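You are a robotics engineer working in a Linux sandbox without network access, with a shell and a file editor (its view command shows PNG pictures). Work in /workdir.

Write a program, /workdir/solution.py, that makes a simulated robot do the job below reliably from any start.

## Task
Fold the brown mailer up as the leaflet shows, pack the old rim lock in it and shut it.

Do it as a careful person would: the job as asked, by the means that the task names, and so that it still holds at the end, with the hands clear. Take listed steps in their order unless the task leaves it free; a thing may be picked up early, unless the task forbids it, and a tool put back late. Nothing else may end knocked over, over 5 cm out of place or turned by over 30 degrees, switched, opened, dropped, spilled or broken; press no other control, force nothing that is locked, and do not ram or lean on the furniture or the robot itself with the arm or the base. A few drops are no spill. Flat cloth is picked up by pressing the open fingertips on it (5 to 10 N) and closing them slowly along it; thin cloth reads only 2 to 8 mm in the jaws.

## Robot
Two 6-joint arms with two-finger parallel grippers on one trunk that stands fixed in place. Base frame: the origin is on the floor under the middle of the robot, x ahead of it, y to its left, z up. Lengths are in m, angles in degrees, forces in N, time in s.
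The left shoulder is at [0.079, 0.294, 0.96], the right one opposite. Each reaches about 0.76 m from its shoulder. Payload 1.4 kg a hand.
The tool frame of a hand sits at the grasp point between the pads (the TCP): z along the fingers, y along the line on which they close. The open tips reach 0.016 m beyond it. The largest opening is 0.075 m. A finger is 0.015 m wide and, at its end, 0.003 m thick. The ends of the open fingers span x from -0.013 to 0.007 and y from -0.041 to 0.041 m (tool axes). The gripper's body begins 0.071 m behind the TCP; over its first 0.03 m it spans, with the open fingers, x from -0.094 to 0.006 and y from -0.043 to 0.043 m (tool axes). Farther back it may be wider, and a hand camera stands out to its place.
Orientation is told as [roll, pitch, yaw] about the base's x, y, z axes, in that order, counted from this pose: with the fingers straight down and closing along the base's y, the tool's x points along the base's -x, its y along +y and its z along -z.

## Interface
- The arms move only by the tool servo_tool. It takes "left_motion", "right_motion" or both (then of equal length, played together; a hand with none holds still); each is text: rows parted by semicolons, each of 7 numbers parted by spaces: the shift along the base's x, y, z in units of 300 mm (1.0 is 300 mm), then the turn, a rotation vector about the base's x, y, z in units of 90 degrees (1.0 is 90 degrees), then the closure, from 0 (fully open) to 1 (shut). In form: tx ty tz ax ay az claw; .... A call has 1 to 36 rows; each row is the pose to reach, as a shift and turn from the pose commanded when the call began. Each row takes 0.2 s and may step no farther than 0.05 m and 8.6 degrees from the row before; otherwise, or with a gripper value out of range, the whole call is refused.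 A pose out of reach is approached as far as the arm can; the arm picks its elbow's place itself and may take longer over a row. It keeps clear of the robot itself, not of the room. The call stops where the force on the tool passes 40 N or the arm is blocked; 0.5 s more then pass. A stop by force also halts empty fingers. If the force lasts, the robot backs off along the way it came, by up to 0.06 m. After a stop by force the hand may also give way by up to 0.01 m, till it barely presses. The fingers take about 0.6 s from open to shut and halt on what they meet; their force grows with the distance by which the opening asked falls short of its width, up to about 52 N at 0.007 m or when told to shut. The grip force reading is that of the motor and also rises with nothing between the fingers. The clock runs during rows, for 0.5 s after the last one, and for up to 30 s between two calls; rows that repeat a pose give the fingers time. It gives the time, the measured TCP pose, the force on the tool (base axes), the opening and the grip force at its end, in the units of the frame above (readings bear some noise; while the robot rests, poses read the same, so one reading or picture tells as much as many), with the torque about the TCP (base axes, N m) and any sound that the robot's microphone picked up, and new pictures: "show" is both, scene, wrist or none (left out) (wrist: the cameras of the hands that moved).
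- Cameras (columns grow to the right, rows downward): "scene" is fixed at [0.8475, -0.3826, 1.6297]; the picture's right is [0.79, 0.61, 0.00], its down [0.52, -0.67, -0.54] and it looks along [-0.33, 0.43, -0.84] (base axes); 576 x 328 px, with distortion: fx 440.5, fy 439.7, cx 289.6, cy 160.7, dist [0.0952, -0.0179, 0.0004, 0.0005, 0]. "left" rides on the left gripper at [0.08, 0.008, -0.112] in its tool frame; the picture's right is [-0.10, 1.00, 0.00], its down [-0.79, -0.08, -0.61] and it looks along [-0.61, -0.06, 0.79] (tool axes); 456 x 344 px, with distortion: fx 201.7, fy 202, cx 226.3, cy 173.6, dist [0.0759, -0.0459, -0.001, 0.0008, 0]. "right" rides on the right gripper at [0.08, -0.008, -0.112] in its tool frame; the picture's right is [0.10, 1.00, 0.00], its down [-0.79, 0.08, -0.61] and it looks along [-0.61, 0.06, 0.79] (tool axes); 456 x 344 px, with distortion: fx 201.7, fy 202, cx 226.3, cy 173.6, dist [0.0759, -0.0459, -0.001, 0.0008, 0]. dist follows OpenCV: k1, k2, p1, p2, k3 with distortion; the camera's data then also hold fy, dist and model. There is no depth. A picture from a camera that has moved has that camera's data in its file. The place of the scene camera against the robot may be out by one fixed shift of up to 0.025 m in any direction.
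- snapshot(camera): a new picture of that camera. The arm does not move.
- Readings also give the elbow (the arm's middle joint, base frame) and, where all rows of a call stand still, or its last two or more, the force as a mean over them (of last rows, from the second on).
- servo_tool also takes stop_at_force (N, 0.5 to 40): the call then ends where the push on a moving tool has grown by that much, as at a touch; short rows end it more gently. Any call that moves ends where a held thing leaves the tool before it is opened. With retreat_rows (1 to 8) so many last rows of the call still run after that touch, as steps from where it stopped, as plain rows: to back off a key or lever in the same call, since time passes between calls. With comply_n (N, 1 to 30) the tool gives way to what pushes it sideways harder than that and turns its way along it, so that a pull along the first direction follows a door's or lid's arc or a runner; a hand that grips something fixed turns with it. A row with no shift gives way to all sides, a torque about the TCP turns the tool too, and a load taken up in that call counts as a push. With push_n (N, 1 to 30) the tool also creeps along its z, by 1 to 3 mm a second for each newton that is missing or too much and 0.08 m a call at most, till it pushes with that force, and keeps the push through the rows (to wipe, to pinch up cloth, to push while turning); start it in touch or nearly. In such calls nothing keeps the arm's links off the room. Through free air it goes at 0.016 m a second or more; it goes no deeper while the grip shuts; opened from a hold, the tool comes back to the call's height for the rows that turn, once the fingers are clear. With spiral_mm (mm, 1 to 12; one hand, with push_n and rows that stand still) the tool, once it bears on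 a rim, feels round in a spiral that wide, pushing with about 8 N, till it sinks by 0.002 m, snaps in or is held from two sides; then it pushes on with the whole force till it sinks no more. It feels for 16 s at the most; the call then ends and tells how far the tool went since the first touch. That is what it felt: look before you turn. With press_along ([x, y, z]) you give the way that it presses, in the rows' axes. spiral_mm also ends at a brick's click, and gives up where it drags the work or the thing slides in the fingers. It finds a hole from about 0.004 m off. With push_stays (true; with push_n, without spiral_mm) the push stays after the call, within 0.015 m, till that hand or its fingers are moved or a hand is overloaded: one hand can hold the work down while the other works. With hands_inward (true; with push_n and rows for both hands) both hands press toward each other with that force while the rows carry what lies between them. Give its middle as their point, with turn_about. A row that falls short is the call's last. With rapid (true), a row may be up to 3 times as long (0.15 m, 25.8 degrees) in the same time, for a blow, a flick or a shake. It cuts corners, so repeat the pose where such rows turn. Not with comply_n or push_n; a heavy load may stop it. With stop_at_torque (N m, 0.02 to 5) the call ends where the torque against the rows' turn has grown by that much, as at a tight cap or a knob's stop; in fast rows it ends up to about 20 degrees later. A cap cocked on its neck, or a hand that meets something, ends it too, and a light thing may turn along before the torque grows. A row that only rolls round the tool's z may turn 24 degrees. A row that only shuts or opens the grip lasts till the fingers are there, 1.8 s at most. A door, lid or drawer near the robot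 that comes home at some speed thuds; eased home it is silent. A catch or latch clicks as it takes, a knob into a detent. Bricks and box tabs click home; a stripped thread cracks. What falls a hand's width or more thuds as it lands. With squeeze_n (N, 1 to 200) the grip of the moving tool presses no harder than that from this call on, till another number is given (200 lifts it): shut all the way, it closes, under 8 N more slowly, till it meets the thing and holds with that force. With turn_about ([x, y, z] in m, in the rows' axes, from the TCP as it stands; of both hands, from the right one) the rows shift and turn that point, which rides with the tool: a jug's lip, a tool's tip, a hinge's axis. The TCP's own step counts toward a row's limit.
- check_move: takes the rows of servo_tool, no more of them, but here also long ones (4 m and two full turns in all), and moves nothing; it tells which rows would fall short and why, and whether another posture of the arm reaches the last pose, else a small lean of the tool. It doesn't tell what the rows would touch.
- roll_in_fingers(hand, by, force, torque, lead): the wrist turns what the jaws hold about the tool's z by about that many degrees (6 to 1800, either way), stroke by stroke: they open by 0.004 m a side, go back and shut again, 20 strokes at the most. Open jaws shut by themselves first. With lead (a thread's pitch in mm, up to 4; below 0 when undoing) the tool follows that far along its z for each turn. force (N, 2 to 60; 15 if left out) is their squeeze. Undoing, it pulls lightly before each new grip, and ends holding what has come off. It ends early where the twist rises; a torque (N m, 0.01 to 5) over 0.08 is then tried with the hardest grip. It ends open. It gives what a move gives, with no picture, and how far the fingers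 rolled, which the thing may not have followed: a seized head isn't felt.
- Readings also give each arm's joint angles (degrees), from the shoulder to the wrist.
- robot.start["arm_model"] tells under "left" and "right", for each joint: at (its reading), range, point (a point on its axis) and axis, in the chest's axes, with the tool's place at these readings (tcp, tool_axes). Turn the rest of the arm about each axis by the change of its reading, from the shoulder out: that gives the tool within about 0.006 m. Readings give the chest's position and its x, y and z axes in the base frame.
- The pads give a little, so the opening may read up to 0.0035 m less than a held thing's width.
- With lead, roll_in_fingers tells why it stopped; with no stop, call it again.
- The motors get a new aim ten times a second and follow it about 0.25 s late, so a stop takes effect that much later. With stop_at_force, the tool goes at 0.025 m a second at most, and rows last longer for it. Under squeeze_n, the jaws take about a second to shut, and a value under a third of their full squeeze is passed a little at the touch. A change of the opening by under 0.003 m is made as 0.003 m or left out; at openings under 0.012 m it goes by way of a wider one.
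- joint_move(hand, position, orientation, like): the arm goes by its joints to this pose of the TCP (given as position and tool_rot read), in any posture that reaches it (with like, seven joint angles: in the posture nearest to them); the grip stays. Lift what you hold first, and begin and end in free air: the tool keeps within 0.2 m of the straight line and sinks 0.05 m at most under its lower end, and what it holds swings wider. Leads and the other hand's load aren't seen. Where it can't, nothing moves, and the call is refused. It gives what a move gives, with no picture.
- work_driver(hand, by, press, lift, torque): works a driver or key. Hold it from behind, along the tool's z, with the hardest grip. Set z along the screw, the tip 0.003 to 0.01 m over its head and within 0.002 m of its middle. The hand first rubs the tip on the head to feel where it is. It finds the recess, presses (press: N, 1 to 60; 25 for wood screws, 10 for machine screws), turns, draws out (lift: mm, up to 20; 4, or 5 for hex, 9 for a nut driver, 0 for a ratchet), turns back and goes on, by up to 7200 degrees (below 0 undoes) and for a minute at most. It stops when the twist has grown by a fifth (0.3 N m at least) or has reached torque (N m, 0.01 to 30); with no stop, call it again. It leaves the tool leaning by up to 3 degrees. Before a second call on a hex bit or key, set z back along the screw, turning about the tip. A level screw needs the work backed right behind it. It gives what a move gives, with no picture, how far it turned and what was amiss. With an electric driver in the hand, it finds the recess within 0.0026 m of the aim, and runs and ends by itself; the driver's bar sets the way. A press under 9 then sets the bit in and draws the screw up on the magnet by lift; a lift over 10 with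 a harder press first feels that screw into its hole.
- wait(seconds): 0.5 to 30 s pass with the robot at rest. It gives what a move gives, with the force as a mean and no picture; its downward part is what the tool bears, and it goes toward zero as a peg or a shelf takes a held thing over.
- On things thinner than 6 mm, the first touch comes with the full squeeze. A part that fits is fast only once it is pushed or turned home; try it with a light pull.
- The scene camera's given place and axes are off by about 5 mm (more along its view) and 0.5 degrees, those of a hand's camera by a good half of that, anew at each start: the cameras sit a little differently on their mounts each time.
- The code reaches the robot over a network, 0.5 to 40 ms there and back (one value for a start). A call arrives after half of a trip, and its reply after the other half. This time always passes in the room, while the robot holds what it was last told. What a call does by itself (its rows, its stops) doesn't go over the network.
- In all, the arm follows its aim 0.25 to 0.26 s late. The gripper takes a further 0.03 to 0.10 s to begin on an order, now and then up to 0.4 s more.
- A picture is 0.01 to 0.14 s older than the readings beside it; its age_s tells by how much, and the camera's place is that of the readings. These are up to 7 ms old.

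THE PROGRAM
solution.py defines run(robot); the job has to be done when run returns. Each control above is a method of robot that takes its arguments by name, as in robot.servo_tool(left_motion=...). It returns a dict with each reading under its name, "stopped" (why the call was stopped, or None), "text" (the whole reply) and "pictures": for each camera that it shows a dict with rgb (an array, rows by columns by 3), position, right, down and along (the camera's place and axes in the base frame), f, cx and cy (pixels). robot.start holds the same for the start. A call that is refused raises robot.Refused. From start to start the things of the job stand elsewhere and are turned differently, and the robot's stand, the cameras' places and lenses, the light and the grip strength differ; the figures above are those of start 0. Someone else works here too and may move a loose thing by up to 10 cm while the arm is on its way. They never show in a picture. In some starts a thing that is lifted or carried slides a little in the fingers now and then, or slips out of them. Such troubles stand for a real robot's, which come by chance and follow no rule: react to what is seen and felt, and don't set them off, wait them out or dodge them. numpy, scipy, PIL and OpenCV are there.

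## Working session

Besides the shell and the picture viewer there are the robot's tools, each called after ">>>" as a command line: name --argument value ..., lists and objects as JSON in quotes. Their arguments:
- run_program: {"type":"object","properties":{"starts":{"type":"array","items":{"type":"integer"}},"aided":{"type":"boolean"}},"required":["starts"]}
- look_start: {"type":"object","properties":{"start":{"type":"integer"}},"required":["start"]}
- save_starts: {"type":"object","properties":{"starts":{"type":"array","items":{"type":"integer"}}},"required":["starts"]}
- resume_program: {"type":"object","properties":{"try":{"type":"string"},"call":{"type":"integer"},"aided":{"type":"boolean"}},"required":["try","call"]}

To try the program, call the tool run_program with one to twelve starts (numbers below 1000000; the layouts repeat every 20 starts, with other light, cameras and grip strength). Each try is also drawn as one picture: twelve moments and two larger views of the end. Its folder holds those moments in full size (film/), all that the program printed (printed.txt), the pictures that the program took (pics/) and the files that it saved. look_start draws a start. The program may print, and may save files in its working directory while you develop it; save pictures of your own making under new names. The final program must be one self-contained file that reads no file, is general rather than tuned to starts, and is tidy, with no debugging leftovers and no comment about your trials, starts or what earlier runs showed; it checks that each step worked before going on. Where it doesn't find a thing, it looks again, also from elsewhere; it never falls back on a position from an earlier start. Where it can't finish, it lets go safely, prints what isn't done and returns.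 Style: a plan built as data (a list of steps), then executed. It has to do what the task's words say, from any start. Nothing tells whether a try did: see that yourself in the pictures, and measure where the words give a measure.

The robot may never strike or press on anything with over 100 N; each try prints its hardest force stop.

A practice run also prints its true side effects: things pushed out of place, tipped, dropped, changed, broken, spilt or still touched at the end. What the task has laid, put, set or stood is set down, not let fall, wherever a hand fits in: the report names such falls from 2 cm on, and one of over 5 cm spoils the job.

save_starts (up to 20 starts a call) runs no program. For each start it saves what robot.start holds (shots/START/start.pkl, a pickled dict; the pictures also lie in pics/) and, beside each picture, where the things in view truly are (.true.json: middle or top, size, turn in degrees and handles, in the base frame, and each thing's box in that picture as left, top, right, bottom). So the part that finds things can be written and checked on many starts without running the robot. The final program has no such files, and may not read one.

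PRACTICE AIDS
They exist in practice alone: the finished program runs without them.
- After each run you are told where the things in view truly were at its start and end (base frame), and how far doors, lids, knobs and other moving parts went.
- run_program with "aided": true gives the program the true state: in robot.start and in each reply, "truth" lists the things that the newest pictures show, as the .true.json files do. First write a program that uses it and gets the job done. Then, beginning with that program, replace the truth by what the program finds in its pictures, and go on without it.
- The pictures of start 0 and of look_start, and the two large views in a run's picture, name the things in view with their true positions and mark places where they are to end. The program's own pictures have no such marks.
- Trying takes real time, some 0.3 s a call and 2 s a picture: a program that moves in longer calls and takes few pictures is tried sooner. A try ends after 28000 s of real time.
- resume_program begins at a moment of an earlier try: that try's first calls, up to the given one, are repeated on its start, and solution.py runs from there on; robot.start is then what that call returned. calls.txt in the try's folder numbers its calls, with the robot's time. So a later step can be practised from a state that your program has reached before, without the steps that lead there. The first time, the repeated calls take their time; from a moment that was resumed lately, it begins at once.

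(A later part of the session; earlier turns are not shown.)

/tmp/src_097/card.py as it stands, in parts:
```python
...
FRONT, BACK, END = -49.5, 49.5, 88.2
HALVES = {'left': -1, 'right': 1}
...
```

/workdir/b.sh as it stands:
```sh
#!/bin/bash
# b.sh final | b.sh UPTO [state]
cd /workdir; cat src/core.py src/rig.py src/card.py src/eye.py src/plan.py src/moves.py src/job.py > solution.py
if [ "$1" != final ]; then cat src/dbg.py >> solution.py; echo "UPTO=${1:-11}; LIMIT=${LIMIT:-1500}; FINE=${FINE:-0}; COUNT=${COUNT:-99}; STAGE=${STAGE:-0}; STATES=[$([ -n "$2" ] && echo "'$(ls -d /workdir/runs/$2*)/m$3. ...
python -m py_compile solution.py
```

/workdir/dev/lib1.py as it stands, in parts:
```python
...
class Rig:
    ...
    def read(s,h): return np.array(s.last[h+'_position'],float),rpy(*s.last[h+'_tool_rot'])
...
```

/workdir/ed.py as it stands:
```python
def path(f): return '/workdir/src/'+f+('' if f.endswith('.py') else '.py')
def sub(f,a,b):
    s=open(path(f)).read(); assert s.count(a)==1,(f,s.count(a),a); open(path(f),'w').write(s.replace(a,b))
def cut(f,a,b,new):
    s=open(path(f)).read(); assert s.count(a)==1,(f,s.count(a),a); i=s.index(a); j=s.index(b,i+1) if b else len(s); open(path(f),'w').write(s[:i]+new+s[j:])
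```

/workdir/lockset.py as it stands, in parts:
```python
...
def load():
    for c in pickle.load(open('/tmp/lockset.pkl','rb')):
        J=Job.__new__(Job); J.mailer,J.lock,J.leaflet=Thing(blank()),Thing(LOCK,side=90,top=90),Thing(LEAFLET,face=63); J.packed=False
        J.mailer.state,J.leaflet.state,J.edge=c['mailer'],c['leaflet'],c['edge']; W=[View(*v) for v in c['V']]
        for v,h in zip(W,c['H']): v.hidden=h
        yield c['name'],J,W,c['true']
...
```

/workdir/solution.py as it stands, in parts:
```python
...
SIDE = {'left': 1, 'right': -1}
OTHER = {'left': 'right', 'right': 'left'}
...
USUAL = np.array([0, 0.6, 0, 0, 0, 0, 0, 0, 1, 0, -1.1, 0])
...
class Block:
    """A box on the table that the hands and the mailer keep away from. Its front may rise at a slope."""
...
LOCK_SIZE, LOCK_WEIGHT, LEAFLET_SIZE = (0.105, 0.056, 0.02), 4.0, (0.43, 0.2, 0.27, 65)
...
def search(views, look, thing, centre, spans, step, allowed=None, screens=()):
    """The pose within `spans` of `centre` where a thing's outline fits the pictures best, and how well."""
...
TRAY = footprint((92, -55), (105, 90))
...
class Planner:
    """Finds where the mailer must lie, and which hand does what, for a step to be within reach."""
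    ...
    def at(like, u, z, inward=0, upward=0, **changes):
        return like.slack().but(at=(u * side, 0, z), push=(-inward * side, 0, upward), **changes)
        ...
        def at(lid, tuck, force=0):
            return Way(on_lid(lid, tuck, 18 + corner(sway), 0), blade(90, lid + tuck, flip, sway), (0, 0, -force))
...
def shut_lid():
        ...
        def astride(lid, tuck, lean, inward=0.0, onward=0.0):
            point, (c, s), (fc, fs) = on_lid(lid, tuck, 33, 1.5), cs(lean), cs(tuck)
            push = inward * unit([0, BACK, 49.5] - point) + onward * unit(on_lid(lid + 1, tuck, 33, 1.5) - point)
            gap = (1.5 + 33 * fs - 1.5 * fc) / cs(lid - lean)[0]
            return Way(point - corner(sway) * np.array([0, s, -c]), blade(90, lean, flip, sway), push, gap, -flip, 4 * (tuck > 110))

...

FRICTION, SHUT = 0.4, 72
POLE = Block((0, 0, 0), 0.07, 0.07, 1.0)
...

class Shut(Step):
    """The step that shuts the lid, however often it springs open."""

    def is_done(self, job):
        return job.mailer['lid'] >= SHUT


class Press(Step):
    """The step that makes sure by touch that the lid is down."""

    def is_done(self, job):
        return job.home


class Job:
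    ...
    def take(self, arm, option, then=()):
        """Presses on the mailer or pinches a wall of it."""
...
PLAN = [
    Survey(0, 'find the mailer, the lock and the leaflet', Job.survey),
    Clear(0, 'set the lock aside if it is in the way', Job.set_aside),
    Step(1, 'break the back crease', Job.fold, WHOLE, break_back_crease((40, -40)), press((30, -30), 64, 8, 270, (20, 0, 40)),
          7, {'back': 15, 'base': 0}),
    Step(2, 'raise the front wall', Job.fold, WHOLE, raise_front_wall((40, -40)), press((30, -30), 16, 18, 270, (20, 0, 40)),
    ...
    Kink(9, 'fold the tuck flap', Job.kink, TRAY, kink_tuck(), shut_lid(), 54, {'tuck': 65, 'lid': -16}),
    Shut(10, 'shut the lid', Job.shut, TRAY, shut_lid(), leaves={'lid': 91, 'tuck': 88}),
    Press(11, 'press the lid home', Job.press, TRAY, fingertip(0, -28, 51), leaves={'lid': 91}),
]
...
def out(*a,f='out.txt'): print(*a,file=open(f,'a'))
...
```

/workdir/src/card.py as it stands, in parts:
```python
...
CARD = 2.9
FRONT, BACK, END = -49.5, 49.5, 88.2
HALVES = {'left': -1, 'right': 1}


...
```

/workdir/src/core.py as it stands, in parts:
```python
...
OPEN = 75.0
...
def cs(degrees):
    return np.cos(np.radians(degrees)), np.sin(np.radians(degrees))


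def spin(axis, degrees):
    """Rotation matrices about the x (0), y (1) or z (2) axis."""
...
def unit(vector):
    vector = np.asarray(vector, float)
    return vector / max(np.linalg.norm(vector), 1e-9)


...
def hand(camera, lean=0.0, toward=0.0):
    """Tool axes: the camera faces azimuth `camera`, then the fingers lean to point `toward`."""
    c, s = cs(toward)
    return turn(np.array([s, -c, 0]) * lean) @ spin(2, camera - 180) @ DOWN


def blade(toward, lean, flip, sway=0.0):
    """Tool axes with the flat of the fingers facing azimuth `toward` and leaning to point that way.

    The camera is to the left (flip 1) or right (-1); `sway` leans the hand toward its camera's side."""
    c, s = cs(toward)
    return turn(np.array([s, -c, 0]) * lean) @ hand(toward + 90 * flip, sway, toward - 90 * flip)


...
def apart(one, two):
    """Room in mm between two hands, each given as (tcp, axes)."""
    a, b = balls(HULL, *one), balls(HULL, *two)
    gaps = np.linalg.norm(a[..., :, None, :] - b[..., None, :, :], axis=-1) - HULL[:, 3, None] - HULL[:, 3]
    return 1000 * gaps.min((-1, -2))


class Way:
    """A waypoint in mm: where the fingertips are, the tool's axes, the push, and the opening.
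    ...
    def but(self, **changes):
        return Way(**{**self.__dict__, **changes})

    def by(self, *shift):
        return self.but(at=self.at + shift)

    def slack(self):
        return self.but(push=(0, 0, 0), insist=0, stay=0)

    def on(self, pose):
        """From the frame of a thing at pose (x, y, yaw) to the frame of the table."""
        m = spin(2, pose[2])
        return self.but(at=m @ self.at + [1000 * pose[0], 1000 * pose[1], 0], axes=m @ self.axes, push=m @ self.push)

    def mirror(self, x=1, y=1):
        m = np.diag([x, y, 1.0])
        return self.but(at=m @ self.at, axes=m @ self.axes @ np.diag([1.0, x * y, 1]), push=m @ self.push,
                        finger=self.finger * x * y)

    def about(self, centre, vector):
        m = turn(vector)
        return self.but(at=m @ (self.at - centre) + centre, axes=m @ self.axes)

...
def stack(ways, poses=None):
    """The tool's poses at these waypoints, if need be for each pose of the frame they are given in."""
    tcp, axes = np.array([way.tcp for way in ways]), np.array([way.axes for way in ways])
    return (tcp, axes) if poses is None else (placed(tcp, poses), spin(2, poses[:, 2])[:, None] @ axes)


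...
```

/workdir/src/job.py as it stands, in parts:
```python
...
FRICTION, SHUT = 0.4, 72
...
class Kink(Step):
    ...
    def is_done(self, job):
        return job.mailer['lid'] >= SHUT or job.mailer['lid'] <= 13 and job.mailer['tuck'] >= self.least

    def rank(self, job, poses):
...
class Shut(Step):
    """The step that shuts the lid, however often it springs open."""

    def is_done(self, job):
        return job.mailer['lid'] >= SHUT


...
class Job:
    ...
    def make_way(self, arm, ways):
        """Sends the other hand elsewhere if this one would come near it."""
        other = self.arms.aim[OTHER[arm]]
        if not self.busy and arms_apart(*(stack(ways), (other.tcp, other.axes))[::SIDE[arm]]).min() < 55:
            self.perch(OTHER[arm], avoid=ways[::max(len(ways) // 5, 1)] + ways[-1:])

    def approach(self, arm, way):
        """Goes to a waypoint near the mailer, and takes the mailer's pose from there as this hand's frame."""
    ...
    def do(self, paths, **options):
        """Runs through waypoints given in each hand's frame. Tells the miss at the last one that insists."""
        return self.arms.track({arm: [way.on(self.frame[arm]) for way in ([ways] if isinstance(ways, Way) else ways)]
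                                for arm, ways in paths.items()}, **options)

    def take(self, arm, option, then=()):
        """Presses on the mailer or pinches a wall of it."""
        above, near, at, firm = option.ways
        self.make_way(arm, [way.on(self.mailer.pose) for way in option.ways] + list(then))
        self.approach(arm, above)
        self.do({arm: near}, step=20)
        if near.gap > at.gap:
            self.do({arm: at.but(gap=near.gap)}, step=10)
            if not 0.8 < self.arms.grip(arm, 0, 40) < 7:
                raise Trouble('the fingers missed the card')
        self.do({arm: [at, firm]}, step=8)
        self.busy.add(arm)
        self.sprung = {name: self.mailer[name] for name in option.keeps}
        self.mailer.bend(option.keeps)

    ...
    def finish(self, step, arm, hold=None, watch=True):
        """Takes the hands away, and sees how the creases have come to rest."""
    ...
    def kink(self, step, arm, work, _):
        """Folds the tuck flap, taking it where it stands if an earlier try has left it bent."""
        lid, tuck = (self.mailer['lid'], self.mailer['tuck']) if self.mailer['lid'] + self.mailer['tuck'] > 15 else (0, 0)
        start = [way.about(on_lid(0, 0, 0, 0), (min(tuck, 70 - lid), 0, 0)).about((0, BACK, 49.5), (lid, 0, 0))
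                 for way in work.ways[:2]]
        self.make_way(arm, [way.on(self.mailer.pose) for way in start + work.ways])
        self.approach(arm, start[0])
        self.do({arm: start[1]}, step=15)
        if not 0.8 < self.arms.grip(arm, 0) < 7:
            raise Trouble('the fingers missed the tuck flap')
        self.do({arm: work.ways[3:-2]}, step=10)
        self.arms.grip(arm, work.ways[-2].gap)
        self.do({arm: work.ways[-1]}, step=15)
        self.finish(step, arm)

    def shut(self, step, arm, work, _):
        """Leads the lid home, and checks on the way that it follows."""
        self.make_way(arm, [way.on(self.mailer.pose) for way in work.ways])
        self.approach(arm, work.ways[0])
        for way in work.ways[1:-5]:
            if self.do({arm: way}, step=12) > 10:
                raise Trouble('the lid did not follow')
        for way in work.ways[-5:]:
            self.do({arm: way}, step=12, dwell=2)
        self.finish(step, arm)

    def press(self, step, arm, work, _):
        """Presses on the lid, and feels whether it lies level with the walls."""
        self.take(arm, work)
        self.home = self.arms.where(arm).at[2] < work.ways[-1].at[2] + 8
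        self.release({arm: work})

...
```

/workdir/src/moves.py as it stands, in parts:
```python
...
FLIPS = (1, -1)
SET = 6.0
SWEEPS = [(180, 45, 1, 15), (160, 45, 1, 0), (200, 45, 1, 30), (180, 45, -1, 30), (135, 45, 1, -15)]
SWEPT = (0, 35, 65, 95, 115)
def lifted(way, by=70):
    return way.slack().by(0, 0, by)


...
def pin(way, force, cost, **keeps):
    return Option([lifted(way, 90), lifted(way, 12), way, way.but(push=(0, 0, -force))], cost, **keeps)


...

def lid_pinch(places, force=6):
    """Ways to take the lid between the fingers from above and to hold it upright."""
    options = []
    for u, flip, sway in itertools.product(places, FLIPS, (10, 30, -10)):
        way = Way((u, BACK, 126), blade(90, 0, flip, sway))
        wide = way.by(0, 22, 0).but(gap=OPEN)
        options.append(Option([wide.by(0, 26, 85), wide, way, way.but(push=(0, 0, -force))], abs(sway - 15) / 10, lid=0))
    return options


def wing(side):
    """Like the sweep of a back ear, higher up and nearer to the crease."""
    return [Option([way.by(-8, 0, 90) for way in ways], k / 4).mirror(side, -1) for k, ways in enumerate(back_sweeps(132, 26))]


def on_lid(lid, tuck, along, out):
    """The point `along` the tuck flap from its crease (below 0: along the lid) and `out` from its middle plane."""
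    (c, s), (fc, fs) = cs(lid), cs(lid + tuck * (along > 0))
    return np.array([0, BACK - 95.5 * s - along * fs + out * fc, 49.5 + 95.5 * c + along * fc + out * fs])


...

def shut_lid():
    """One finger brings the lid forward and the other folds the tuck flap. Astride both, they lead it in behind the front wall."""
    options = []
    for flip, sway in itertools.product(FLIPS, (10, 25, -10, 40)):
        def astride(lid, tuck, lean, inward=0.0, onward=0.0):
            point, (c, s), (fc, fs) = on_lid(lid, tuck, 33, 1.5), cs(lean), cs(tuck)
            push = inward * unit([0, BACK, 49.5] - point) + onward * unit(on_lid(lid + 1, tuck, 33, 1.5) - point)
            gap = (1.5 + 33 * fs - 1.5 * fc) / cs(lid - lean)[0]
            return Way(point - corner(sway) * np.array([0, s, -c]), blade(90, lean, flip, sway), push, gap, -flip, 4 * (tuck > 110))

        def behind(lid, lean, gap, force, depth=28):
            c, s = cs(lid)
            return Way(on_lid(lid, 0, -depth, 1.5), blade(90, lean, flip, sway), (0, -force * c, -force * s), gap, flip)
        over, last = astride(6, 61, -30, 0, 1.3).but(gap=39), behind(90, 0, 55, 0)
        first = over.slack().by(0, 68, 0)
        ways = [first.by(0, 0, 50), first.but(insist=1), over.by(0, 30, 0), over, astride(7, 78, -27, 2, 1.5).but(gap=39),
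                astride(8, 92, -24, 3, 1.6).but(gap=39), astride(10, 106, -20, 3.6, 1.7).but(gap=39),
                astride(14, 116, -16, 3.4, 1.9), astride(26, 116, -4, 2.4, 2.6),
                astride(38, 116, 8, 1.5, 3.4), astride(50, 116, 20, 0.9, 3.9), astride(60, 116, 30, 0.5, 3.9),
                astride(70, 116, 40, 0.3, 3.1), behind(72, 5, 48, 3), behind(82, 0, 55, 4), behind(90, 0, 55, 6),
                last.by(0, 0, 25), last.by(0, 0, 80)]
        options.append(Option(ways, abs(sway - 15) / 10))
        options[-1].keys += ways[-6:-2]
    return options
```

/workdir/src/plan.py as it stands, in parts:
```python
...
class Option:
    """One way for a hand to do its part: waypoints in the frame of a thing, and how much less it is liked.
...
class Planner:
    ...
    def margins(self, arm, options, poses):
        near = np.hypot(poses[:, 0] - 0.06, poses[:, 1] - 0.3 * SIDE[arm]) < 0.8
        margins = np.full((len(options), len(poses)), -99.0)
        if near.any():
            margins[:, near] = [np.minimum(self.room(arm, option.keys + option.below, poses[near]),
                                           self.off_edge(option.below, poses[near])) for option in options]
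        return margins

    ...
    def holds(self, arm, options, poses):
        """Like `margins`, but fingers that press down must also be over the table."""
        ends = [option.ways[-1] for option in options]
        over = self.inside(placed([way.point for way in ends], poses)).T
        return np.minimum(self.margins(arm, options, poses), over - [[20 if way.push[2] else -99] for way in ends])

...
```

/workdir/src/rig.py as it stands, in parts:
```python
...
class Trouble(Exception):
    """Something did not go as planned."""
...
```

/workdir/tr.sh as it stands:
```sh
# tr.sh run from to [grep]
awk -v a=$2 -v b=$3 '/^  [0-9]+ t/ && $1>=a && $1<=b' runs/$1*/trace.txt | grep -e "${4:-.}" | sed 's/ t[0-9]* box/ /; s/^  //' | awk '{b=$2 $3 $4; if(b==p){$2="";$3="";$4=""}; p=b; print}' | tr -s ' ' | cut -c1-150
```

```bash
cd /workdir && cp -r src /tmp/src_098 && cat > a_.py <<'EOF'
from ed import *
sub('card',"FRONT, BACK, END = -49.5, 49.5, 88.2\n","FRONT, BACK, END = -49.5, 49.5, 88.2\nHINGE = np.array([0, BACK, 49.5])\n")
sub('moves',"SET = 6.0\n","SET, AJAR = 6.0, -16\n")
cut('moves','def lid_pinch(','def wing(','''def lid_pinch(places, force=6):
    """Ways to take the lid between the fingers from above, where it leans back, and to hold it upright."""
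    options = []
    for u, flip, sway in itertools.product(places, FLIPS, (10, 30, -10)):
        way = Way((u, BACK, 126), blade(90, 0, flip, sway))
        wide = [swung(way.but(gap=OPEN).by(0, 0, up), AJAR) for up in (92, 3)]
        options.append(Option(wide + [way, way.but(push=(0, 0, -force))], abs(sway - 15) / 10, lid=0))
    return options


def swung(way, degrees):
    """A waypoint moved forward round the lid's crease, without turning the hand."""
    return way.but(at=way.about(HINGE, (degrees, 0, 0)).at)


''')
sub('moves','''def shut_lid():
    """One finger brings the lid forward and the other folds the tuck flap. Astride both, they lead it in behind the front wall."""
''','''def shut_lid(start=0.0, fold=116):
    """One finger brings the lid forward from its `start` angle while the other folds the tuck flap.

    Astride both, they lead the flap in behind the front wall."""
''')
sub('moves','''            point, (c, s), (fc, fs) = on_lid(lid, tuck, 33, 1.5), cs(lean), cs(tuck)
            push = inward * unit([0, BACK, 49.5] - point)''','''            lid, lean = np.add((lid, lean), start * (1 - lid / 70))
            point, (c, s), (fc, fs) = on_lid(lid, tuck, 33, 1.5), cs(lean), cs(tuck)
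            push = inward * unit(HINGE - point)''')
sub('moves','''        first = over.slack().by(0, 68, 0)
        ways = [first.by(0, 0, 50), first.but(insist=1), over.by(0, 30, 0), over, astride(7, 78, -27, 2, 1.5).but(gap=39),
                astride(8, 92, -24, 3, 1.6).but(gap=39), astride(10, 106, -20, 3.6, 1.7).but(gap=39),
                astride(14, 116, -16, 3.4, 1.9), astride(26, 116, -4, 2.4, 2.6),
                astride(38, 116, 8, 1.5, 3.4), astride(50, 116, 20, 0.9, 3.9), astride(60, 116, 30, 0.5, 3.9),
                astride(70, 116, 40, 0.3, 3.1), behind(72, 5, 48, 3), behind(82, 0, 55, 4), behind(90, 0, 55, 6),
                last.by(0, 0, 25), last.by(0, 0, 80)]
''','''        first, second = (over.by(*spin(0, start) @ (0, back, 0)) for back in (68, 30))
        ways = [lifted(first, 50), first.slack().but(insist=1), second, over]
        ways += [astride(*line).but(gap=39) for line in ((7, 78, -27, 2, 1.5), (8, 92, -24, 3, 1.6), (10, 106, -20, 3.6, 1.7))]
        ways += [astride(lid, fold, lid - 30, inward, onward) for lid, inward, onward
                 in ((14, 3.4, 1.9), (26, 2.4, 2.6), (38, 1.5, 3.4), (50, 0.9, 3.9), (60, 0.5, 3.9), (70, 0.3, 3.1))]
        ways += [behind(72, 5, 48, 3), behind(82, 0, 55, 4), behind(90, 0, 55, 6), last.by(0, 0, 25), last.by(0, 0, 80)]
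''')
sub('job','''        self.approach(arm, above)
        self.do({arm: near}, step=20)
''','''        self.approach(arm, above)
        lean = self.mailer['lid'] - AJAR
        self.do({arm: [swung(above, lean), swung(near, lean)] if 'lid' in option.keeps else near}, step=20)
''')
sub('job','''        return job.mailer['lid'] >= SHUT or job.mailer['lid'] <= 13 and job.mailer['tuck'] >= self.least
''','''        return job.mailer['lid'] >= SHUT or job.mailer['tuck'] >= self.least - 20 * (job.mailer['lid'] > 25)
''')
sub('job','''    """The step that shuts the lid, however often it springs open."""

    def is_done(self, job):
        return job.mailer['lid'] >= SHUT
''','''    """The step that shuts the lid, however often it springs open. Half shut, it is in the way of any towing."""

    def is_done(self, job):
        return job.mailer['lid'] >= SHUT

    def rank(self, job, poses):
        return super().rank(job, poses) + np.array([0, 12, 0, 0, 0]) * (job.mailer['lid'] > 25)
''')
sub('job',".about((0, BACK, 49.5), (lid, 0, 0))\n                 for way in work.ways[:2]]",".about(HINGE, (lid, 0, 0)) for way in work.ways[:2]]")
cut('job','    def shut(self','    def press(self','''    def shut(self, step, arm, work, _):
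        """Leads the lid home from where it stands, and checks on the way that it follows."""
        ways = shut_lid(np.clip(self.mailer['lid'], 0, 50), 124)[step.work.index(work)].ways if self.played[step] else work.ways
        self.make_way(arm, [way.on(self.mailer.pose) for way in ways])
        self.approach(arm, ways[0])
        self.played[step] += 1
        for way in ways[1:-5]:
            if self.do({arm: way}, step=12) > 10:
                raise Trouble('the lid did not follow')
        for way in ways[-5:]:
            self.do({arm: way}, step=12, dwell=2)
        self.finish(step, arm)

''')
EOF
python a_.py && grep -n MARK runs/098_start114/out.txt | tail -5; bash tr.sh 098_start114 790 840 | cut -c1-150
```

```text
60:MARK 668 t1068 stage 8
64:MARK 712 t1127 stage 8
67:MARK 750 t1184 stage 9
73:MARK 791 t1270 stage 10
76:MARK 831 t1314 stage 11
792 (360 166 -16) |r(-121 -172 255) e(0 -1 1) w75 
793 |l(1 79 210) e(1 0 0) w39
797 |l(0 79 159) e(0 -1 -1) w39
798 |l(-1 37 161) e(-1 -4 1) w39 li=-6
799 |l(0 10 160) e(-1 -2 0) w39 ba=91 li=4
800 |l(0 8 150) e(0 1 0) w39 tu=78
801 |l(0 6 139) e(-1 1 -2) w39 li=6 tu=95
802 |l(0 5 130) e(-1 1 -2) w39 li=9 tu=107
803 |l(0 1 125) e(0 0 1) w36 li=13 tu=112
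804 |l(0 -15 110) e(-1 -2 -1) w36 li=26
805 |l(0 -27 95) e(-1 -3 -2) w36 li=38
806 |l(0 -27 96) e(-1 -3 -1) w36
807 |l(0 -27 95) e(0 -2 -2) w36
808 |l(0 -36 79) e(-1 -4 -2) w37 li=50 rw=87
809 |l(0 -36 78) e(-1 -3 -2) w37
810 |l(1 -35 79) e(0 -2 -2) w37
811 |l(0 -35 79) e(-1 -3 -2) w37
812 |l(1 -35 79) e(0 -2 -2) w37
813 |l(0 -41 63) e(-1 -5 -2) w37 li=60
814 |l(0 -40 63) e(-1 -4 -3) w37
815 |l(0 -40 63) e(-1 -3 -2) w37
816 |l(0 -40 63) e(-1 -3 -2) w37
817 |l(0 -39 63) e(-1 -2 -2) w37
818 |l(-1 -42 47) e(-2 -4 -3) w37 li=70
819 |l(0 -41 48) e(-1 -2 -3) w37
820 |l(0 -41 48) e(-1 -2 -2) w37
821 |l(0 -40 48) e(-1 -2 -2) w37
822 |l(0 -40 48) e(-1 -2 -2) w37
823 (361 167 -16) |l(-1 -13 71) e(-1 2 -1) w46 tu=102
824 |l(-1 -14 60) e(-1 4 0) w56 li=80 tu=98
825 |l(-1 -15 47) e(-1 4 -4) w55 li=92 tu=88
826 |l(-1 -18 77) e(-1 1 1) w55
827 |l(-1 -18 131) e(-1 0 0) w55
828 |l(-91 22 244) e(-1 -1 1) w75
832 |l(-1 -28 140) e(-1 0 -1) w0
836 |l(0 -28 63) e(0 0 0) w0
837 |l(-3 -28 47) e(-3 0 -4) w0
838 |l(-3 -27 47) e(0 0 0) w0
839 |l(-1 -28 142) e(-1 0 1) w0
840 |l(-56 83 240) e(-1 -1 1) w75
```

```bash
cd /workdir && cat > a_.py <<'EOF'
from ed import *
sub('job',"""        ways = shut_lid(np.clip(self.mailer['lid'], 0, 50), 124)[step.work.index(work)].ways if self.played[step] else work.ways
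""","""        ways = shut_lid(np.clip(self.mailer['lid'], 0, 50), 124 if self.played[step] else 116)[step.work.index(work)].ways
""")
EOF
python a_.py && LIMIT=2600 ./b.sh 11 098_start114 791 && cat >> solution.py <<'EOF'
_sl=shut_lid
def shut_lid(start=0.0, fold=116): return _sl(start, 96 if fold==116 else fold)
EOF
sed -i 's/4 \* (tuck > 110))/4 * (tuck == fold))/' src/moves.py solution.py; grep -n "tuck == fold" solution.py
```

```text
1406:            return Way(point - corner(sway) * np.array([0, s, -c]), blade(90, lean, flip, sway), push, gap, -flip, 4 * (tuck == fold))
```

>>> resume_program --try "098_start114" --call 791 --aided true

```text
start 114: the program ran to its end; ended at 1519 s after 208 calls; force stops 0; side effects: none; picture: runs/099_start114/film.png
truly, at the start (base frame, m): brown mailer middle [0.35, 0.228, 0.741], turned -24.0 degrees; old rim lock middle [0.609, -0.003, 0.75], turned -24.0 degrees; brown mailer inside top [0.351, 0.232, 0.743], turned -24.0 degrees; brown mailer left outer wall middle [0.247, 0.274, 0.741], turned to -0.0 degrees (shut 90.0, open 0.0); brown mailer left back ear middle [0.282, 0.338, 0.741], turned to 0.0 degrees (shut 90.0, open 0.0); brown mailer left wall top middle [0.222, 0.286, 0.741], turned to -0.0 degrees (shut 90.0, open 0.0); brown mailer left inner wall middle [0.198, 0.296, 0.741], turned to 0.0 degrees (shut 90.0, open 0.0); brown mailer left front ear middle [0.223, 0.206, 0.741], turned to -0.0 degrees (shut 90.0, open 0.0); brown mailer back wall middle [0.38, 0.296, 0.741], turned to -0.0 degrees (shut 90.0, open 0.0); brown mailer front wall middle [0.32, 0.162, 0.741], turned to 0.0 degrees (shut 90.0, open 0.0); brown mailer left lid wing middle [0.324, 0.4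, 0.741], turned to 0.0 degrees (shut 90.0, open 0.0); brown mailer lid middle [0.409, 0.361, 0.741], turned to -0.0 degrees (shut 90.0, open 0.0); brown mailer right outer wall middle [0.452, 0.182, 0.741], turned to -0.0 degrees (shut 90.0, open 0.0); brown mailer right back ear middle [0.476, 0.251, 0.741], turned to 0.0 degrees (shut 90.0, open 0.0); brown mailer right front ear middle [0.417, 0.119, 0.741], turned to -0.0 degrees (shut 90.0, open 0.0); brown mailer tuck flap middle [0.437, 0.423, 0.741], turned to -0.0 degrees (shut 90.0, open 0.0)
truly, at the end (base frame, m): brown mailer middle [0.408, 0.233, 0.741], turned -47.0 degrees; old rim lock middle [0.407, 0.22, 0.753], turned -43.0 degrees; brown mailer inside top [0.411, 0.236, 0.743], turned -47.0 degrees; brown mailer tuck flap middle [0.373, 0.2, 0.839], turned to 55.3 degrees (shut 90.0, open 0.0); brown mailer left lid wing middle [0.355, 0.287, 0.804], turned to 96.7 degrees (shut 90.0, open 0.0); brown mailer lid middle [0.415, 0.24, 0.818], turned to 52.9 degrees (shut 90.0, open 0.0); brown mailer left wall top middle [0.349, 0.295, 0.789], turned to 92.9 degrees (shut 90.0, open 0.0); brown mailer front wall middle [0.372, 0.199, 0.765], turned to 90.8 degrees (shut 90.0, open 0.0); brown mailer left inner wall middle [0.352, 0.292, 0.766], turned to 86.2 degrees (shut 90.0, open 0.0); brown mailer left outer wall middle [0.347, 0.298, 0.766], turned to 89.4 degrees (shut 90.0, open 0.0); brown mailer right lid wing middle [0.461, 0.176, 0.804], turned to 87.3 degrees (shut 90.0, open 0.0); brown mailer right wall top middle [0.466, 0.171, 0.79], turned to 85.3 degrees (shut 90.0, open 0.0); brown mailer back wall middle [0.443, 0.267, 0.766], turned to 91.2 degrees (shut 90.0, open 0.0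); brown mailer right inner wall middle [0.464, 0.174, 0.767], turned to 93.8 degrees (shut 90.0, open 0.0); brown mailer right outer wall middle [0.469, 0.169, 0.766], turned to 89.4 degrees (shut 90.0, open 0.0); mailer leaflet middle [0.554, 0.511, 0.873], turned -60.0 degrees
truly, parts that move: brown mailer left outer wall turns from 90 (shut) to 0 (open) degrees: -0 at the start, -2.7 to 90.5 on the way, 89.4 at the end; brown mailer left back ear turns from 90 (shut) to 0 (open) degrees: 0 at the start, -78.2 to 160 on the way, 89.4 at the end; brown mailer left wall top turns from 90 (shut) to 0 (open) degrees: -0 at the start, -3.7 to 96.8 on the way, 92.9 at the end; brown mailer left inner wall turns from 90 (shut) to 0 (open) degrees: 0 at the start, -1.2 to 112.3 on the way, 86.2 at the end; brown mailer left front ear turns from 90 (shut) to 0 (open) degrees: -0 at the start, -0 to 156.1 on the way, 89.4 at the end; brown mailer back wall turns from 90 (shut) to 0 (open) degrees: -0 at the start, -0 to 160.5 on the way, 91.2 at the end; brown mailer front wall turns from 90 (shut) to 0 (open) degrees: 0 at the start, 0 to 109.6 on the way, 90.8 at the end; brown mailer left lid wing turns from 90 (shut) to 0 (open) degrees: 0 at the start, -4.1 to 163.1 on the way, 96.7 at the end
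shut the lid: the fingers missed the card
```

```bash
cd /workdir; cut -c1-170 runs/099_start114/trace.txt | awk 'NR>12' | head -90
```

```text
  802 t1285 box(360 166 -16) |l(0 4 130) e(-1 0 -1) w39 li=9 tu=106
  803 t1286 box(360 166 -16) |l(0 -2 129) e(-1 2 -4) w39 li=11
  804 t1287 box(360 166 -16) |l(0 -2 130) e(-1 2 -4) w39 tu=103
  805 t1288 box(360 166 -16) |l(0 -3 130) e(-1 1 -3) w39 
  806 t1288 box(360 166 -16) |l(0 -3 131) e(-1 1 -2) w39 
  807 t1289 box(360 166 -16) |l(0 -19 118) e(-1 1 -2) w39 li=23 tu=100
  808 t1290 box(360 166 -16) |l(0 -20 118) e(-1 1 -2) w39 
  809 t1291 box(360 166 -16) |l(-1 -33 102) e(-2 1 -2) w39 li=35
  810 t1292 box(360 166 -16) |l(-1 -33 102) e(-2 0 -3) w39 
  811 t1292 box(360 166 -16) |l(-1 -33 102) e(-2 0 -2) w39 
  812 t1293 box(360 166 -16) |l(-1 -33 102) e(-2 0 -2) w39 
  813 t1294 box(360 166 -16) |l(0 -44 83) e(-2 -1 -2) w39 li=48 tu=98 rw=87
  814 t1295 box(360 166 -16) |l(-1 -50 65) e(-2 -2 -4) w39 li=61 tu=96
  815 t1296 box(360 166 -16) |l(-1 -50 65) e(-2 -2 -4) w39 
  816 t1297 box(360 166 -16) |l(0 -50 65) e(-2 -2 -4) w39 
  817 t1298 box(360 166 -16) |l(1 -49 67) e(-1 -1 -2) w39 
  818 t1298 box(360 166 -16) |l(0 -53 51) e(-2 -3 -1) w39 li=69 tu=92
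  819 t1299 box(360 166 -16) |l(0 -52 51) e(-1 -2 -1) w39 
  820 t1301 box(360 166 -16) |l(1 -16 70) e(0 -2 -2) w48 li=72 tu=68
  821 t1303 box(360 166 -16) |l(1 -16 60) e(0 1 0) w55 li=80
  822 t1304 box(360 166 -16) |l(1 -17 54) e(0 1 3) w55 li=85 tu=54
  823 t1306 box(360 166 -16) |l(0 -15 77) e(-1 2 1) w55 li=66
  824 t1308 box(360 166 -16) |l(1 -16 131) e(0 1 0) w55 li=47
  825 t1310 box(360 166 -16) |l(-90 23 243) e(-1 -1 1) w75 
   look 828 err(1 1 0) cov0.93 
MARK 828 t1310 stage 10
  seat (11 -7 12)2
   look 831 err(1 1 0) cov0.93 
 > shut the lid: left m37 opt 0/None
  832 t1320 box(360 166 -16) |r(-121 -188 248) e(0 -1 0) w75 
  833 t1323 box(360 166 -16) |l(2 -10 202) e(1 -1 -1) w39 
   look 836 err(1 0 0) cov0.93 
  837 t1327 box(360 166 -16) |l(1 -10 151) e(0 0 -1) w39 
  838 t1328 box(360 166 -16) |l(1 -37 122) e(0 -2 -3) w39 
  839 t1329 box(360 166 -16) |l(-1 -59 100) e(-2 -4 -2) w39 li=49 tu=60
  840 t1330 box(360 166 -16) |l(-2 -50 88) e(-3 1 -4) w39 li=52 tu=78
  841 t1331 box(360 166 -16) |l(-2 -45 84) e(-3 1 -3) w39 tu=90
    842 lock at (379 168 753) -24.0
  842 t1332 box(372 180 -26) |l(-3 -49 77) e(-6 7 -4) w39 li=58 tu=84
    843 lock at (379 183 753) -17.0
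  843 t1333 box(371 194 -19) |l(-4 -50 73) e(-6 9 -4) w34 li=62 tu=81
  844 t1334 box(371 194 -19) |l(-4 -51 72) e(-6 9 -4) w34 
  845 t1334 box(371 194 -19) |l(-4 -53 72) e(-5 7 -4) w34 tu=78
  846 t1335 box(371 194 -19) |l(-3 -54 72) e(-5 5 -4) w34 tu=76
  847 t1336 box(371 194 -19) |l(-3 -54 72) e(-5 6 -4) w34 
  848 t1337 box(371 194 -19) |l(-4 -56 68) e(-6 5 -3) w34 li=66
  849 t1338 box(371 194 -19) |l(-3 -57 68) e(-5 5 -3) w34 
  850 t1338 box(371 194 -19) |l(-2 -58 68) e(-3 3 -3) w34 tu=73
  851 t1339 box(371 194 -19) |l(-2 -59 68) e(-3 3 -3) w34 
  852 t1340 box(371 194 -19) |l(1 -60 69) e(0 2 -2) w34 tu=69
  853 t1341 box(371 194 -19) |l(-1 -61 61) e(-3 2 -4) w34 li=70
  854 t1341 box(371 194 -19) |l(-1 -61 61) e(-2 2 -4) w34 
  855 t1342 box(371 194 -19) |l(-1 -61 62) e(-2 2 -4) w34 
  856 t1343 box(371 194 -19) |l(-1 -61 62) e(-2 2 -3) w34 
  857 t1344 box(371 194 -19) |l(0 -61 63) e(-1 1 -2) w34 
  858 t1344 box(371 194 -19) |l(-1 -63 55) e(-3 1 -5) w34 li=74
  859 t1345 box(371 194 -19) |l(-1 -63 55) e(-2 1 -5) w34 
  860 t1346 box(371 194 -19) |l(-1 -62 56) e(-2 1 -4) w34 
  861 t1347 box(371 194 -19) |l(0 -62 57) e(-2 1 -3) w34 
  862 t1348 box(371 194 -19) |l(0 -62 57) e(-2 1 -3) w34 
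  863 t1348 box(371 194 -19) |l(-1 -64 50) e(-2 0 -5) w34 li=76
  864 t1349 box(371 194 -19) |l(0 -63 50) e(-2 0 -5) w34 
  865 t1350 box(371 194 -19) |l(0 -64 52) e(-2 0 -3) w34 
  866 t1351 box(371 194 -19) |l(0 -64 54) e(-1 0 -2) w34 li=74
  867 t1351 box(371 194 -19) |l(0 -65 47) e(-2 0 -4) w34 li=77
  868 t1352 box(371 194 -19) |l(0 -64 47) e(-2 0 -4) w34 
  869 t1353 box(371 194 -19) |l(0 -64 49) e(-2 0 -2) w34 
  870 t1356 box(371 194 -19) |l(-2 -48 68) e(-2 -4 -3) w48 
  871 t1357 box(371 195 -19) |l(-2 -49 58) e(-3 -1 -2) w55 li=83 tu=65
  872 t1358 box(371 195 -19) |l(-2 -50 54) e(-3 -1 3) w55 li=85 tu=53
  873 t1360 box(371 195 -19) |l(0 -49 77) e(-1 0 1) w55 li=70 tu=56
  874 t1362 box(371 195 -19) |l(1 -49 132) e(0 -1 1) w55 li=50
  875 t1365 box(371 195 -19) |l(-91 -12 243) e(0 0 1) w75 
   look 878 err(1 0 0) cov0.96 
MARK 878 t1365 stage 10
  seat (11 -9 12)2
   look 881 err(2 0 0) cov0.96 
 > shut the lid: left m29 opt 1/None
  882 t1376 box(371 195 -19) |r(103 -182 261) e(0 0 -1) w75 
  883 t1379 box(371 195 -19) |l(1 -14 201) e(-1 -1 -2) w39 
   look 886 err(0 0 -1) cov0.97 
  887 t1382 box(371 195 -19) |l(-1 -15 152) e(-1 -1 -1) w39 
  888 t1384 box(371 195 -19) |l(-4 -40 119) e(-3 -2 -5) w39 
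  889 t1385 box(371 195 -19) |l(-5 -60 97) e(-4 -3 -3) w39 tu=60
  890 t1386 box(371 195 -19) |l(-5 -52 88) e(-4 1 -3) w39 li=53 tu=77
    891 lock at (381 195 753) -19.0
  891 t1386 box(373 207 -21) |l(-5 -53 80) e(-8 7 -5) w39 li=57
    892 lock at (386 201 753) -24.0
  892 t1387 box(379 214 -26) |l(-5 -53 76) e(-11 9 -4) w39 li=59 tu=81
    893 lock at (391 207 753) -28.0
```

```bash
cd /workdir && cat > a_.py <<'EOF'
from ed import *
sub('moves','''def shut_lid(start=0.0, fold=116):''','''def back_stops():
    """Ways to set the shut fingers on the table against the back wall, so that the mailer cannot slide away."""
    ways = [Way((u, BACK + 3, 1), blade(270, lean, flip, sway))
            for u in (0, 35, -35) for lean in (20, 40) for flip in FLIPS for sway in (10, 35, -15)]
    return [Option([way.by(0, 14, 90), way.by(0, 14, 5), way.by(0, 0, 4), way.but(push=(0, 0, -12))], abs(way.at[0]) / 10)
            for way in ways]


def shut_lid(start=0.0, fold=116):''')
cut('job','class Shut(Step):','class Press(Step):','''class Shut(Step):
    """A step that brings the lid forward, however often it springs open. Half shut, the lid is in the way of any towing."""

    def is_done(self, job):
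        return job.mailer['lid'] >= self.least

    def rank(self, job, poses):
        return super().rank(job, poses) + np.array([0, 12, 0, 0, 0]) * (job.mailer['lid'] >= HALF_SHUT)


''')
sub('job',"FRICTION, SHUT = 0.4, 72","FRICTION, HALF_SHUT, SHUT = 0.4, 32, 72")
sub('job',"job.mailer['tuck'] >= self.least - 20 * (job.mailer['lid'] > 25)","job.mailer['tuck'] >= self.least - 20 * (job.mailer['lid'] >= HALF_SHUT)")
cut('job','    def shut(self','    def press(self','''    def shut(self, step, arm, work, hold):
        """Leads the lid home from where it stands, and checks on the way that it follows."""
        ways = shut_lid(np.clip(self.mailer['lid'], 0, 50), 124 if hold else 118)[step.work.index(work)].ways
        if hold:
            self.take(OTHER[arm], hold)
        self.make_way(arm, [way.on(self.mailer.pose) for way in ways])
        self.approach(arm, ways[0])
        for way in ways[1:-5]:
            if self.do({arm: way}, step=12) > 10:
                raise Trouble('the lid did not follow')
        for way in ways[-5:]:
            self.do({arm: way}, step=12, dwell=2)
        self.finish(step, arm, hold)

''')
sub('job','''    Shut(10, 'shut the lid', Job.shut, TRAY, shut_lid(), leaves={'lid': 91, 'tuck': 88}),
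    Press(11,''','''    Shut(10, 'shut the lid', Job.shut, TRAY, shut_lid(), (), HALF_SHUT, {'lid': 91, 'tuck': 88}),
    Shut(11, 'tuck the flap in if it has stayed out', Job.shut, TRAY, shut_lid(45), back_stops(), SHUT, {'lid': 91, 'tuck': 88}),
    Press(12,''')
sub('moves',"4 * (tuck == fold))","4 * (tuck > 110))")
EOF
python a_.py && ./b.sh final && cat > b_.py <<'EOF'
import pickle,glob,re,numpy as np
from solution import *
st=PLAN[-2]
for d in sorted(glob.glob('runs/09[1-8]_*')):
    try: t=open(d+'/out.txt').read()
    except: continue
    m=re.search(r'MARK (\d+) t\d+ stage 10',t)
    if not m: continue
    x=pickle.load(open(d+'/m%s.pkl'%m[1],'rb'))
    pose=x['things'][0][:3]/(1000,1000,1); lp=x['things'][2][:3]/(1000,1000,1)
    P=Planner(dict.fromkeys(SIDE,USUAL),x['edge'],[POLE,Block(lp,*LEAFLET_SIZE)],collections.Counter())
    print(d,pose.round(2),P.rank(st.work,(),pose[None])[0].round(),P.rank(st.work,st.hold,pose[None])[0].round())
EOF
python b_.py
```

```text
runs/091_start60 [  0.39   0.19 159.5 ] [24. 25.  0.  4.  0.] [24. 25.  0.  4.  2.]
runs/091_start62 [  0.35   0.22 159.29] [24. 25.  0.  4.  0.] [24. 25.  0.  4.  8.]
runs/091_start67 [  0.35   0.07 -59.13] [24. 25.  1.  4.  0.] [21. 25.  1.  4. 34.]
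runs/096_start69 [ 0.38  0.25 -5.09] [24. 25.  0.  0.  0.] [-999. -999. -999. -999. -999.]
runs/096_start71 [ 3.600e-01  1.000e-01 -2.892e+02] [22. 25.  1.  3.  0.] [18. 21.  1.  3.  2.]
runs/096_start73 [4.700e-01 1.500e-01 1.512e+02] [24. 25.  0.  5.  0.] [24. 25.  0.  5.  2.]
runs/096_start83 [ 3.5000e-01  5.0000e-02 -1.2165e+02] [19. 20.  1.  4.  0.] [-999. -999. -999. -999. -999.]
runs/096_start84 [4.3000e-01 1.5000e-01 4.1756e+02] [22. 25.  1.  3.  0.] [22. 25.  1.  3.  5.]
runs/096_start85 [ 3.800e-01  1.100e-01 -1.337e+02] [24. 25.  1.  5.  0.] [-999. -999. -999. -999. -999.]
runs/097_start110 [ 3.3000e-01  4.0000e-02 -1.1015e+02] [12. 13.  1.  4.  0.] [4. 6. 1. 7. 2.]
runs/097_start114 [ 0.39  0.21 67.2 ] [ 7. 10.  1.  3.  0.] [ 2.  8.  1.  3. 17.]
runs/097_start115 [  0.32   0.24 161.01] [22. 23.  0.  4.  0.] [22. 23.  0.  4. 10.]
runs/097_start117 [ 0.41  0.2  64.47] [-1.  2.  1.  3.  0.] [-1.  2.  1.  3.  5.]
runs/097_start28 [  0.34   0.3  180.4 ] [24. 25.  0.  4.  0.] [14. 15.  0.  4.  5.]
runs/097_start60 [  0.38   0.2  161.4 ] [24. 25.  0.  4.  0.] [24. 25.  0.  4.  2.]
runs/097_start81 [0.34 0.29 0.64] [24. 25.  0.  0.  0.] [-999. -999. -999. -999. -999.]
runs/098_start114 [  0.36   0.17 -15.64] [24. 25.  0.  0.  0.] [-999. -999. -999. -999. -999.]
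runs/098_start202 [ 0.35  0.23 -9.01] [24. 25.  0.  0.  0.] [-999. -999. -999. -999. -999.]
runs/098_start206 [4.6000e-01 8.0000e-02 1.4697e+02] [24. 25.  0.  5.  0.] [24. 25.  0.  5.  2.]
runs/098_start72 [ 3.5000e-01  1.0000e-02 -1.1972e+02] [21. 21.  1.  4.  0.] [-14.  -8.   0.   2.  19.]
```

```bash
cd /workdir && cat > a_.py <<'EOF'
from ed import *
cut('moves','def back_stops','def shut_lid(','''def steadying():
    """Ways to keep the tray from sliding back: the shut fingers stand against its back wall, or press on a side wall."""
    stops = [Way((u, BACK + 3, 1), blade(270, lean, flip, sway))
             for u in (0, 35, -35) for lean in (20, 40) for flip in FLIPS for sway in (10, 35, -15)]
    tops = [Way((END - 2, 0, 51), hand(camera, lean, 180)).mirror(side)
            for side in HALVES.values() for camera in (0, 45, 90, 270, 315) for lean in (30, 42)]
    return [Option([way.by(0, 14, 90), way.by(0, 14, 5), way.by(0, 0, 4), way.but(push=(0, 0, -12))], abs(way.at[0]) / 10)
            for way in stops] + [pin(way, 9, 4) for way in tops]


''')
sub('job','back_stops()','steadying()')
EOF
python a_.py && ./b.sh final && python b_.py | cut -c1-110
```

```text
runs/091_start60 [  0.39   0.19 159.5 ] [24. 25.  0.  4.  0.] [24. 25.  0.  4.  2.]
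runs/091_start62 [  0.35   0.22 159.29] [24. 25.  0.  4.  0.] [24. 25.  0.  4.  8.]
runs/091_start67 [  0.35   0.07 -59.13] [24. 25.  1.  4.  0.] [21. 25.  1.  4. 34.]
runs/096_start69 [ 0.38  0.25 -5.09] [24. 25.  0.  0.  0.] [-999. -999. -999. -999. -999.]
runs/096_start71 [ 3.600e-01  1.000e-01 -2.892e+02] [22. 25.  1.  3.  0.] [18. 25.  1.  3. 49.]
runs/096_start73 [4.700e-01 1.500e-01 1.512e+02] [24. 25.  0.  5.  0.] [24. 25.  0.  5.  2.]
runs/096_start83 [ 3.5000e-01  5.0000e-02 -1.2165e+02] [19. 20.  1.  4.  0.] [11. 17.  1.  7. 42.]
runs/096_start84 [4.3000e-01 1.5000e-01 4.1756e+02] [22. 25.  1.  3.  0.] [22. 25.  1.  3.  5.]
runs/096_start85 [ 3.800e-01  1.100e-01 -1.337e+02] [24. 25.  1.  5.  0.] [-74. -69.   1.   5.  53.]
runs/097_start110 [ 3.3000e-01  4.0000e-02 -1.1015e+02] [12. 13.  1.  4.  0.] [ 8. 13.  1.  4. 43.]
runs/097_start114 [ 0.39  0.21 67.2 ] [ 7. 10.  1.  3.  0.] [ 3. 10.  1.  3. 48.]
runs/097_start115 [  0.32   0.24 161.01] [22. 23.  0.  4.  0.] [22. 23.  0.  4. 10.]
runs/097_start117 [ 0.41  0.2  64.47] [-1.  2.  1.  3.  0.] [-1.  2.  1.  3.  5.]
runs/097_start28 [  0.34   0.3  180.4 ] [24. 25.  0.  4.  0.] [14. 15.  0.  4.  5.]
runs/097_start60 [  0.38   0.2  161.4 ] [24. 25.  0.  4.  0.] [24. 25.  0.  4.  2.]
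runs/097_start81 [0.34 0.29 0.64] [24. 25.  0.  0.  0.] [-999. -999. -999. -999. -999.]
runs/098_start114 [  0.36   0.17 -15.64] [24. 25.  0.  0.  0.] [-999. -999. -999. -999. -999.]
runs/098_start202 [ 0.35  0.23 -9.01] [24. 25.  0.  0.  0.] [-999. -999. -999. -999. -999.]
runs/098_start206 [4.6000e-01 8.0000e-02 1.4697e+02] [24. 25.  0.  5.  0.] [24. 25.  0.  5.  2.]
runs/098_start72 [ 3.5000e-01  1.0000e-02 -1.1972e+02] [21. 21.  1.  4.  0.] [14. 20.  1.  7. 37.]
```

```bash
cd /workdir && cat > a_.py <<'EOF'
from ed import *
sub('moves','''    tops = [Way((END - 2, 0, 51), hand(camera, lean, 180)).mirror(side)
            for side in HALVES.values() for camera in (0, 45, 90, 270, 315) for lean in (30, 42)]''','''    tops = [Way((END - 2, -15, 51), hand(toward + camera, lean, toward)).mirror(side)
            for side in HALVES.values() for toward in (180, 135, 100) for camera in (0, 90, 180, 270) for lean in (25, 42)]''')
EOF
python a_.py && ./b.sh final && python b_.py | cut -c1-110 | grep "69\|85\|81\|98_"; cat >> b_.py <<'EOF'
pose=np.array([[0.36,0.17,-15.6]])
print(P.margins('left',st.work,pose).round().ravel()); print(P.holds('right',st.hold,pose).round().ravel())
print(np.array([[apart(stack(a.keys), stack(b.ways[-1:])).min() + 5 for b in st.hold] for a in st.work[:2]]).round())
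EOF
python b_.py | tail -22
```

```text
runs/096_start69 [ 0.38  0.25 -5.09] [24. 25.  0.  0.  0.] [-999. -999. -999. -999. -999.]
runs/096_start85 [ 3.800e-01  1.100e-01 -1.337e+02] [24. 25.  1.  5.  0.] [18. 25.  1.  7. 44.]
runs/097_start81 [0.34 0.29 0.64] [24. 25.  0.  0.  0.] [-999. -999. -999. -999. -999.]
runs/098_start114 [  0.36   0.17 -15.64] [24. 25.  0.  0.  0.] [-999. -999. -999. -999. -999.]
runs/098_start202 [ 0.35  0.23 -9.01] [24. 25.  0.  0.  0.] [-999. -999. -999. -999. -999.]
runs/098_start206 [4.6000e-01 8.0000e-02 1.4697e+02] [24. 25.  0.  5.  0.] [24. 25.  0.  5.  2.]
runs/098_start72 [ 3.5000e-01  1.0000e-02 -1.1972e+02] [21. 21.  1.  4.  0.] [17. 21.  1.  4. 39.]
runs/098_start206 [4.6000e-01 8.0000e-02 1.4697e+02] [24. 25.  0.  5.  0.] [24. 25.  0.  5.  2.]
runs/098_start72 [ 3.5000e-01  1.0000e-02 -1.1972e+02] [21. 21.  1.  4.  0.] [17. 21.  1.  4. 39.]
[  44.   14.  -14.  -28. -152. -156. -156. -166.]
[-369. -420. -314. -370. -320. -412. -508. -543. -448. -512. -461. -535.
 -386. -447. -321. -387. -326. -439. -524. -567. -455. -528. -468. -560.
 -355. -397. -310. -355. -317. -388. -495. -522. -444. -498. -457. -513.
  -42.  -66. -106. -105.  -38.  -50. -195. -175.  -62.  -67.  -16.  -47.
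  -32.  -52.  -29.  -51. -186. -185.  -26.  -36.   14.   -4.  -12.  -40.
 -272. -332. -307. -370. -202. -273. -164. -232.  -57.  -32. -161. -131.
 -101.  -62. -150. -160.  -70.  -78.  -24.   55.  -34.   52.  -23.  -17.]
[[ 49.  53.  57.  48.  54.  62.  81.  89.  84.  80.  86.  87.  57.  56.
   51.  57.  52.  59.  90.  89.  79.  86.  79.  88.  53.  52.  74.  57.
   54.  51.  83.  80.  99.  86.  94.  79.   6.   7.   5.  23. -21. -13.
  -20.  -4.  -5.  -9.  -9. -10. -32. -23. -26. -31. -34. -10. -16. -10.
  -30. -28. -27. -24. -17.  19.   5.  32. -22. -11.  -1.  28.  -8.   8.
    2.  15. -17. -27. -28. -36.  -7. -10. -22. -27. -24. -32. -42. -38.]
 [ 54.  53.  48.  50.  51.  64.  84.  94.  77.  81.  77.  93.  52.  58.
   53.  63.  52.  74.  87.  96.  81.  91.  78. 100.  46.  53.  59.  46.
   52.  53.  78.  84.  85.  79.  89.  81. -14.  -5. -14.  16. -28. -17.
  -32. -23. -19. -14. -16. -15. -28. -32. -19. -10. -18. -12. -32. -25.
  -35. -30. -44. -42.   3.  47.  31.  60. -16.  16.  28.  58.  16.  36.
    8.  28. -18.  -0. -13.  -7.  11.  13. -14. -16.   5.  -8. -28. -23.]]
```

```bash
cd /workdir && cat > a_.py <<'EOF'
from ed import *
sub('moves','def shut_lid(start=0.0, fold=116):','def shut_lid(start=0, fold=118, places=(0,)):')
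sub('moves','''    options = []
    for flip, sway in itertools.product(FLIPS, (10, 25, -10, 40)):
        def astride''','''    options = []
    for u, flip, sway in itertools.product(places, FLIPS, (10, 25, -10, 40)):
        def astride''')
sub('moves','''        options.append(Option(ways, abs(sway - 15) / 10))
        options[-1].keys += ways[-6:-2]''','''        options.append(Option([way.by(u, 0, 0) for way in ways], abs(sway - 15) / 10 + abs(u) / 10))
        options[-1].keys += options[-1].ways[-6:-2]''')
cut('job','    def shut(self','    def press(self','''    def shut(self, step, arm, work, hold):
        """Leads the lid home, and checks on the way that it follows."""
        if hold:
            self.take(OTHER[arm], hold)
        self.make_way(arm, [way.on(self.mailer.pose) for way in work.ways])
        self.approach(arm, work.ways[0])
        for way in work.ways[1:-5]:
            if self.do({arm: way}, step=12) > 10:
                raise Trouble('the lid did not follow')
        for way in work.ways[-5:]:
            self.do({arm: way}, step=12, dwell=2)
        self.finish(step, arm, hold)

''')
sub('job',"Job.shut, TRAY, shut_lid(45), steadying(), SHUT, {'lid': 91, 'tuck': 88}),","Job.shut, TRAY, shut_lid(48, 124, (0, 42, -42)), steadying(),\n         SHUT, {'lid': 91, 'tuck': 88}),")
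sub('job',"FRICTION, HALF_SHUT, SHUT = 0.4, 32, 72","FRICTION, HALF_SHUT, SHUT = 0.4, 25, 72")
EOF
python a_.py && ./b.sh final && sed -i '$d' b_.py && sed -i '$d' b_.py && sed -i '$d' b_.py && python b_.py | cut -c1-110 | grep "69\|85\|81\|98_"; grep -n "^MARK" runs/099_start114/out.txt
```

```text
runs/096_start69 [ 0.38  0.25 -5.09] [24. 25.  0.  0.  0.] [-999. -999. -999. -999. -999.]
runs/096_start85 [ 3.800e-01  1.100e-01 -1.337e+02] [24. 25.  1.  5.  0.] [18. 25.  1.  7. 44.]
runs/097_start81 [0.34 0.29 0.64] [24. 25.  0.  0.  0.] [-999. -999. -999. -999. -999.]
runs/098_start114 [  0.36   0.17 -15.64] [24. 25.  0.  0.  0.] [-7. -5.  1.  3. 10.]
runs/098_start202 [ 0.35  0.23 -9.01] [24. 25.  0.  0.  0.] [-999. -999. -999. -999. -999.]
runs/098_start206 [4.6000e-01 8.0000e-02 1.4697e+02] [24. 25.  0.  5.  0.] [24. 25.  0.  5.  2.]
runs/098_start72 [ 3.5000e-01  1.0000e-02 -1.1972e+02] [23. 23.  1.  4.  0.] [14. 19.  1.  4. 39.]
1:MARK 791 t1270 stage 10
5:MARK 828 t1310 stage 10
10:MARK 878 t1365 stage 10
16:MARK 931 t1421 stage 10
23:MARK 983 t1473 stage 10
```

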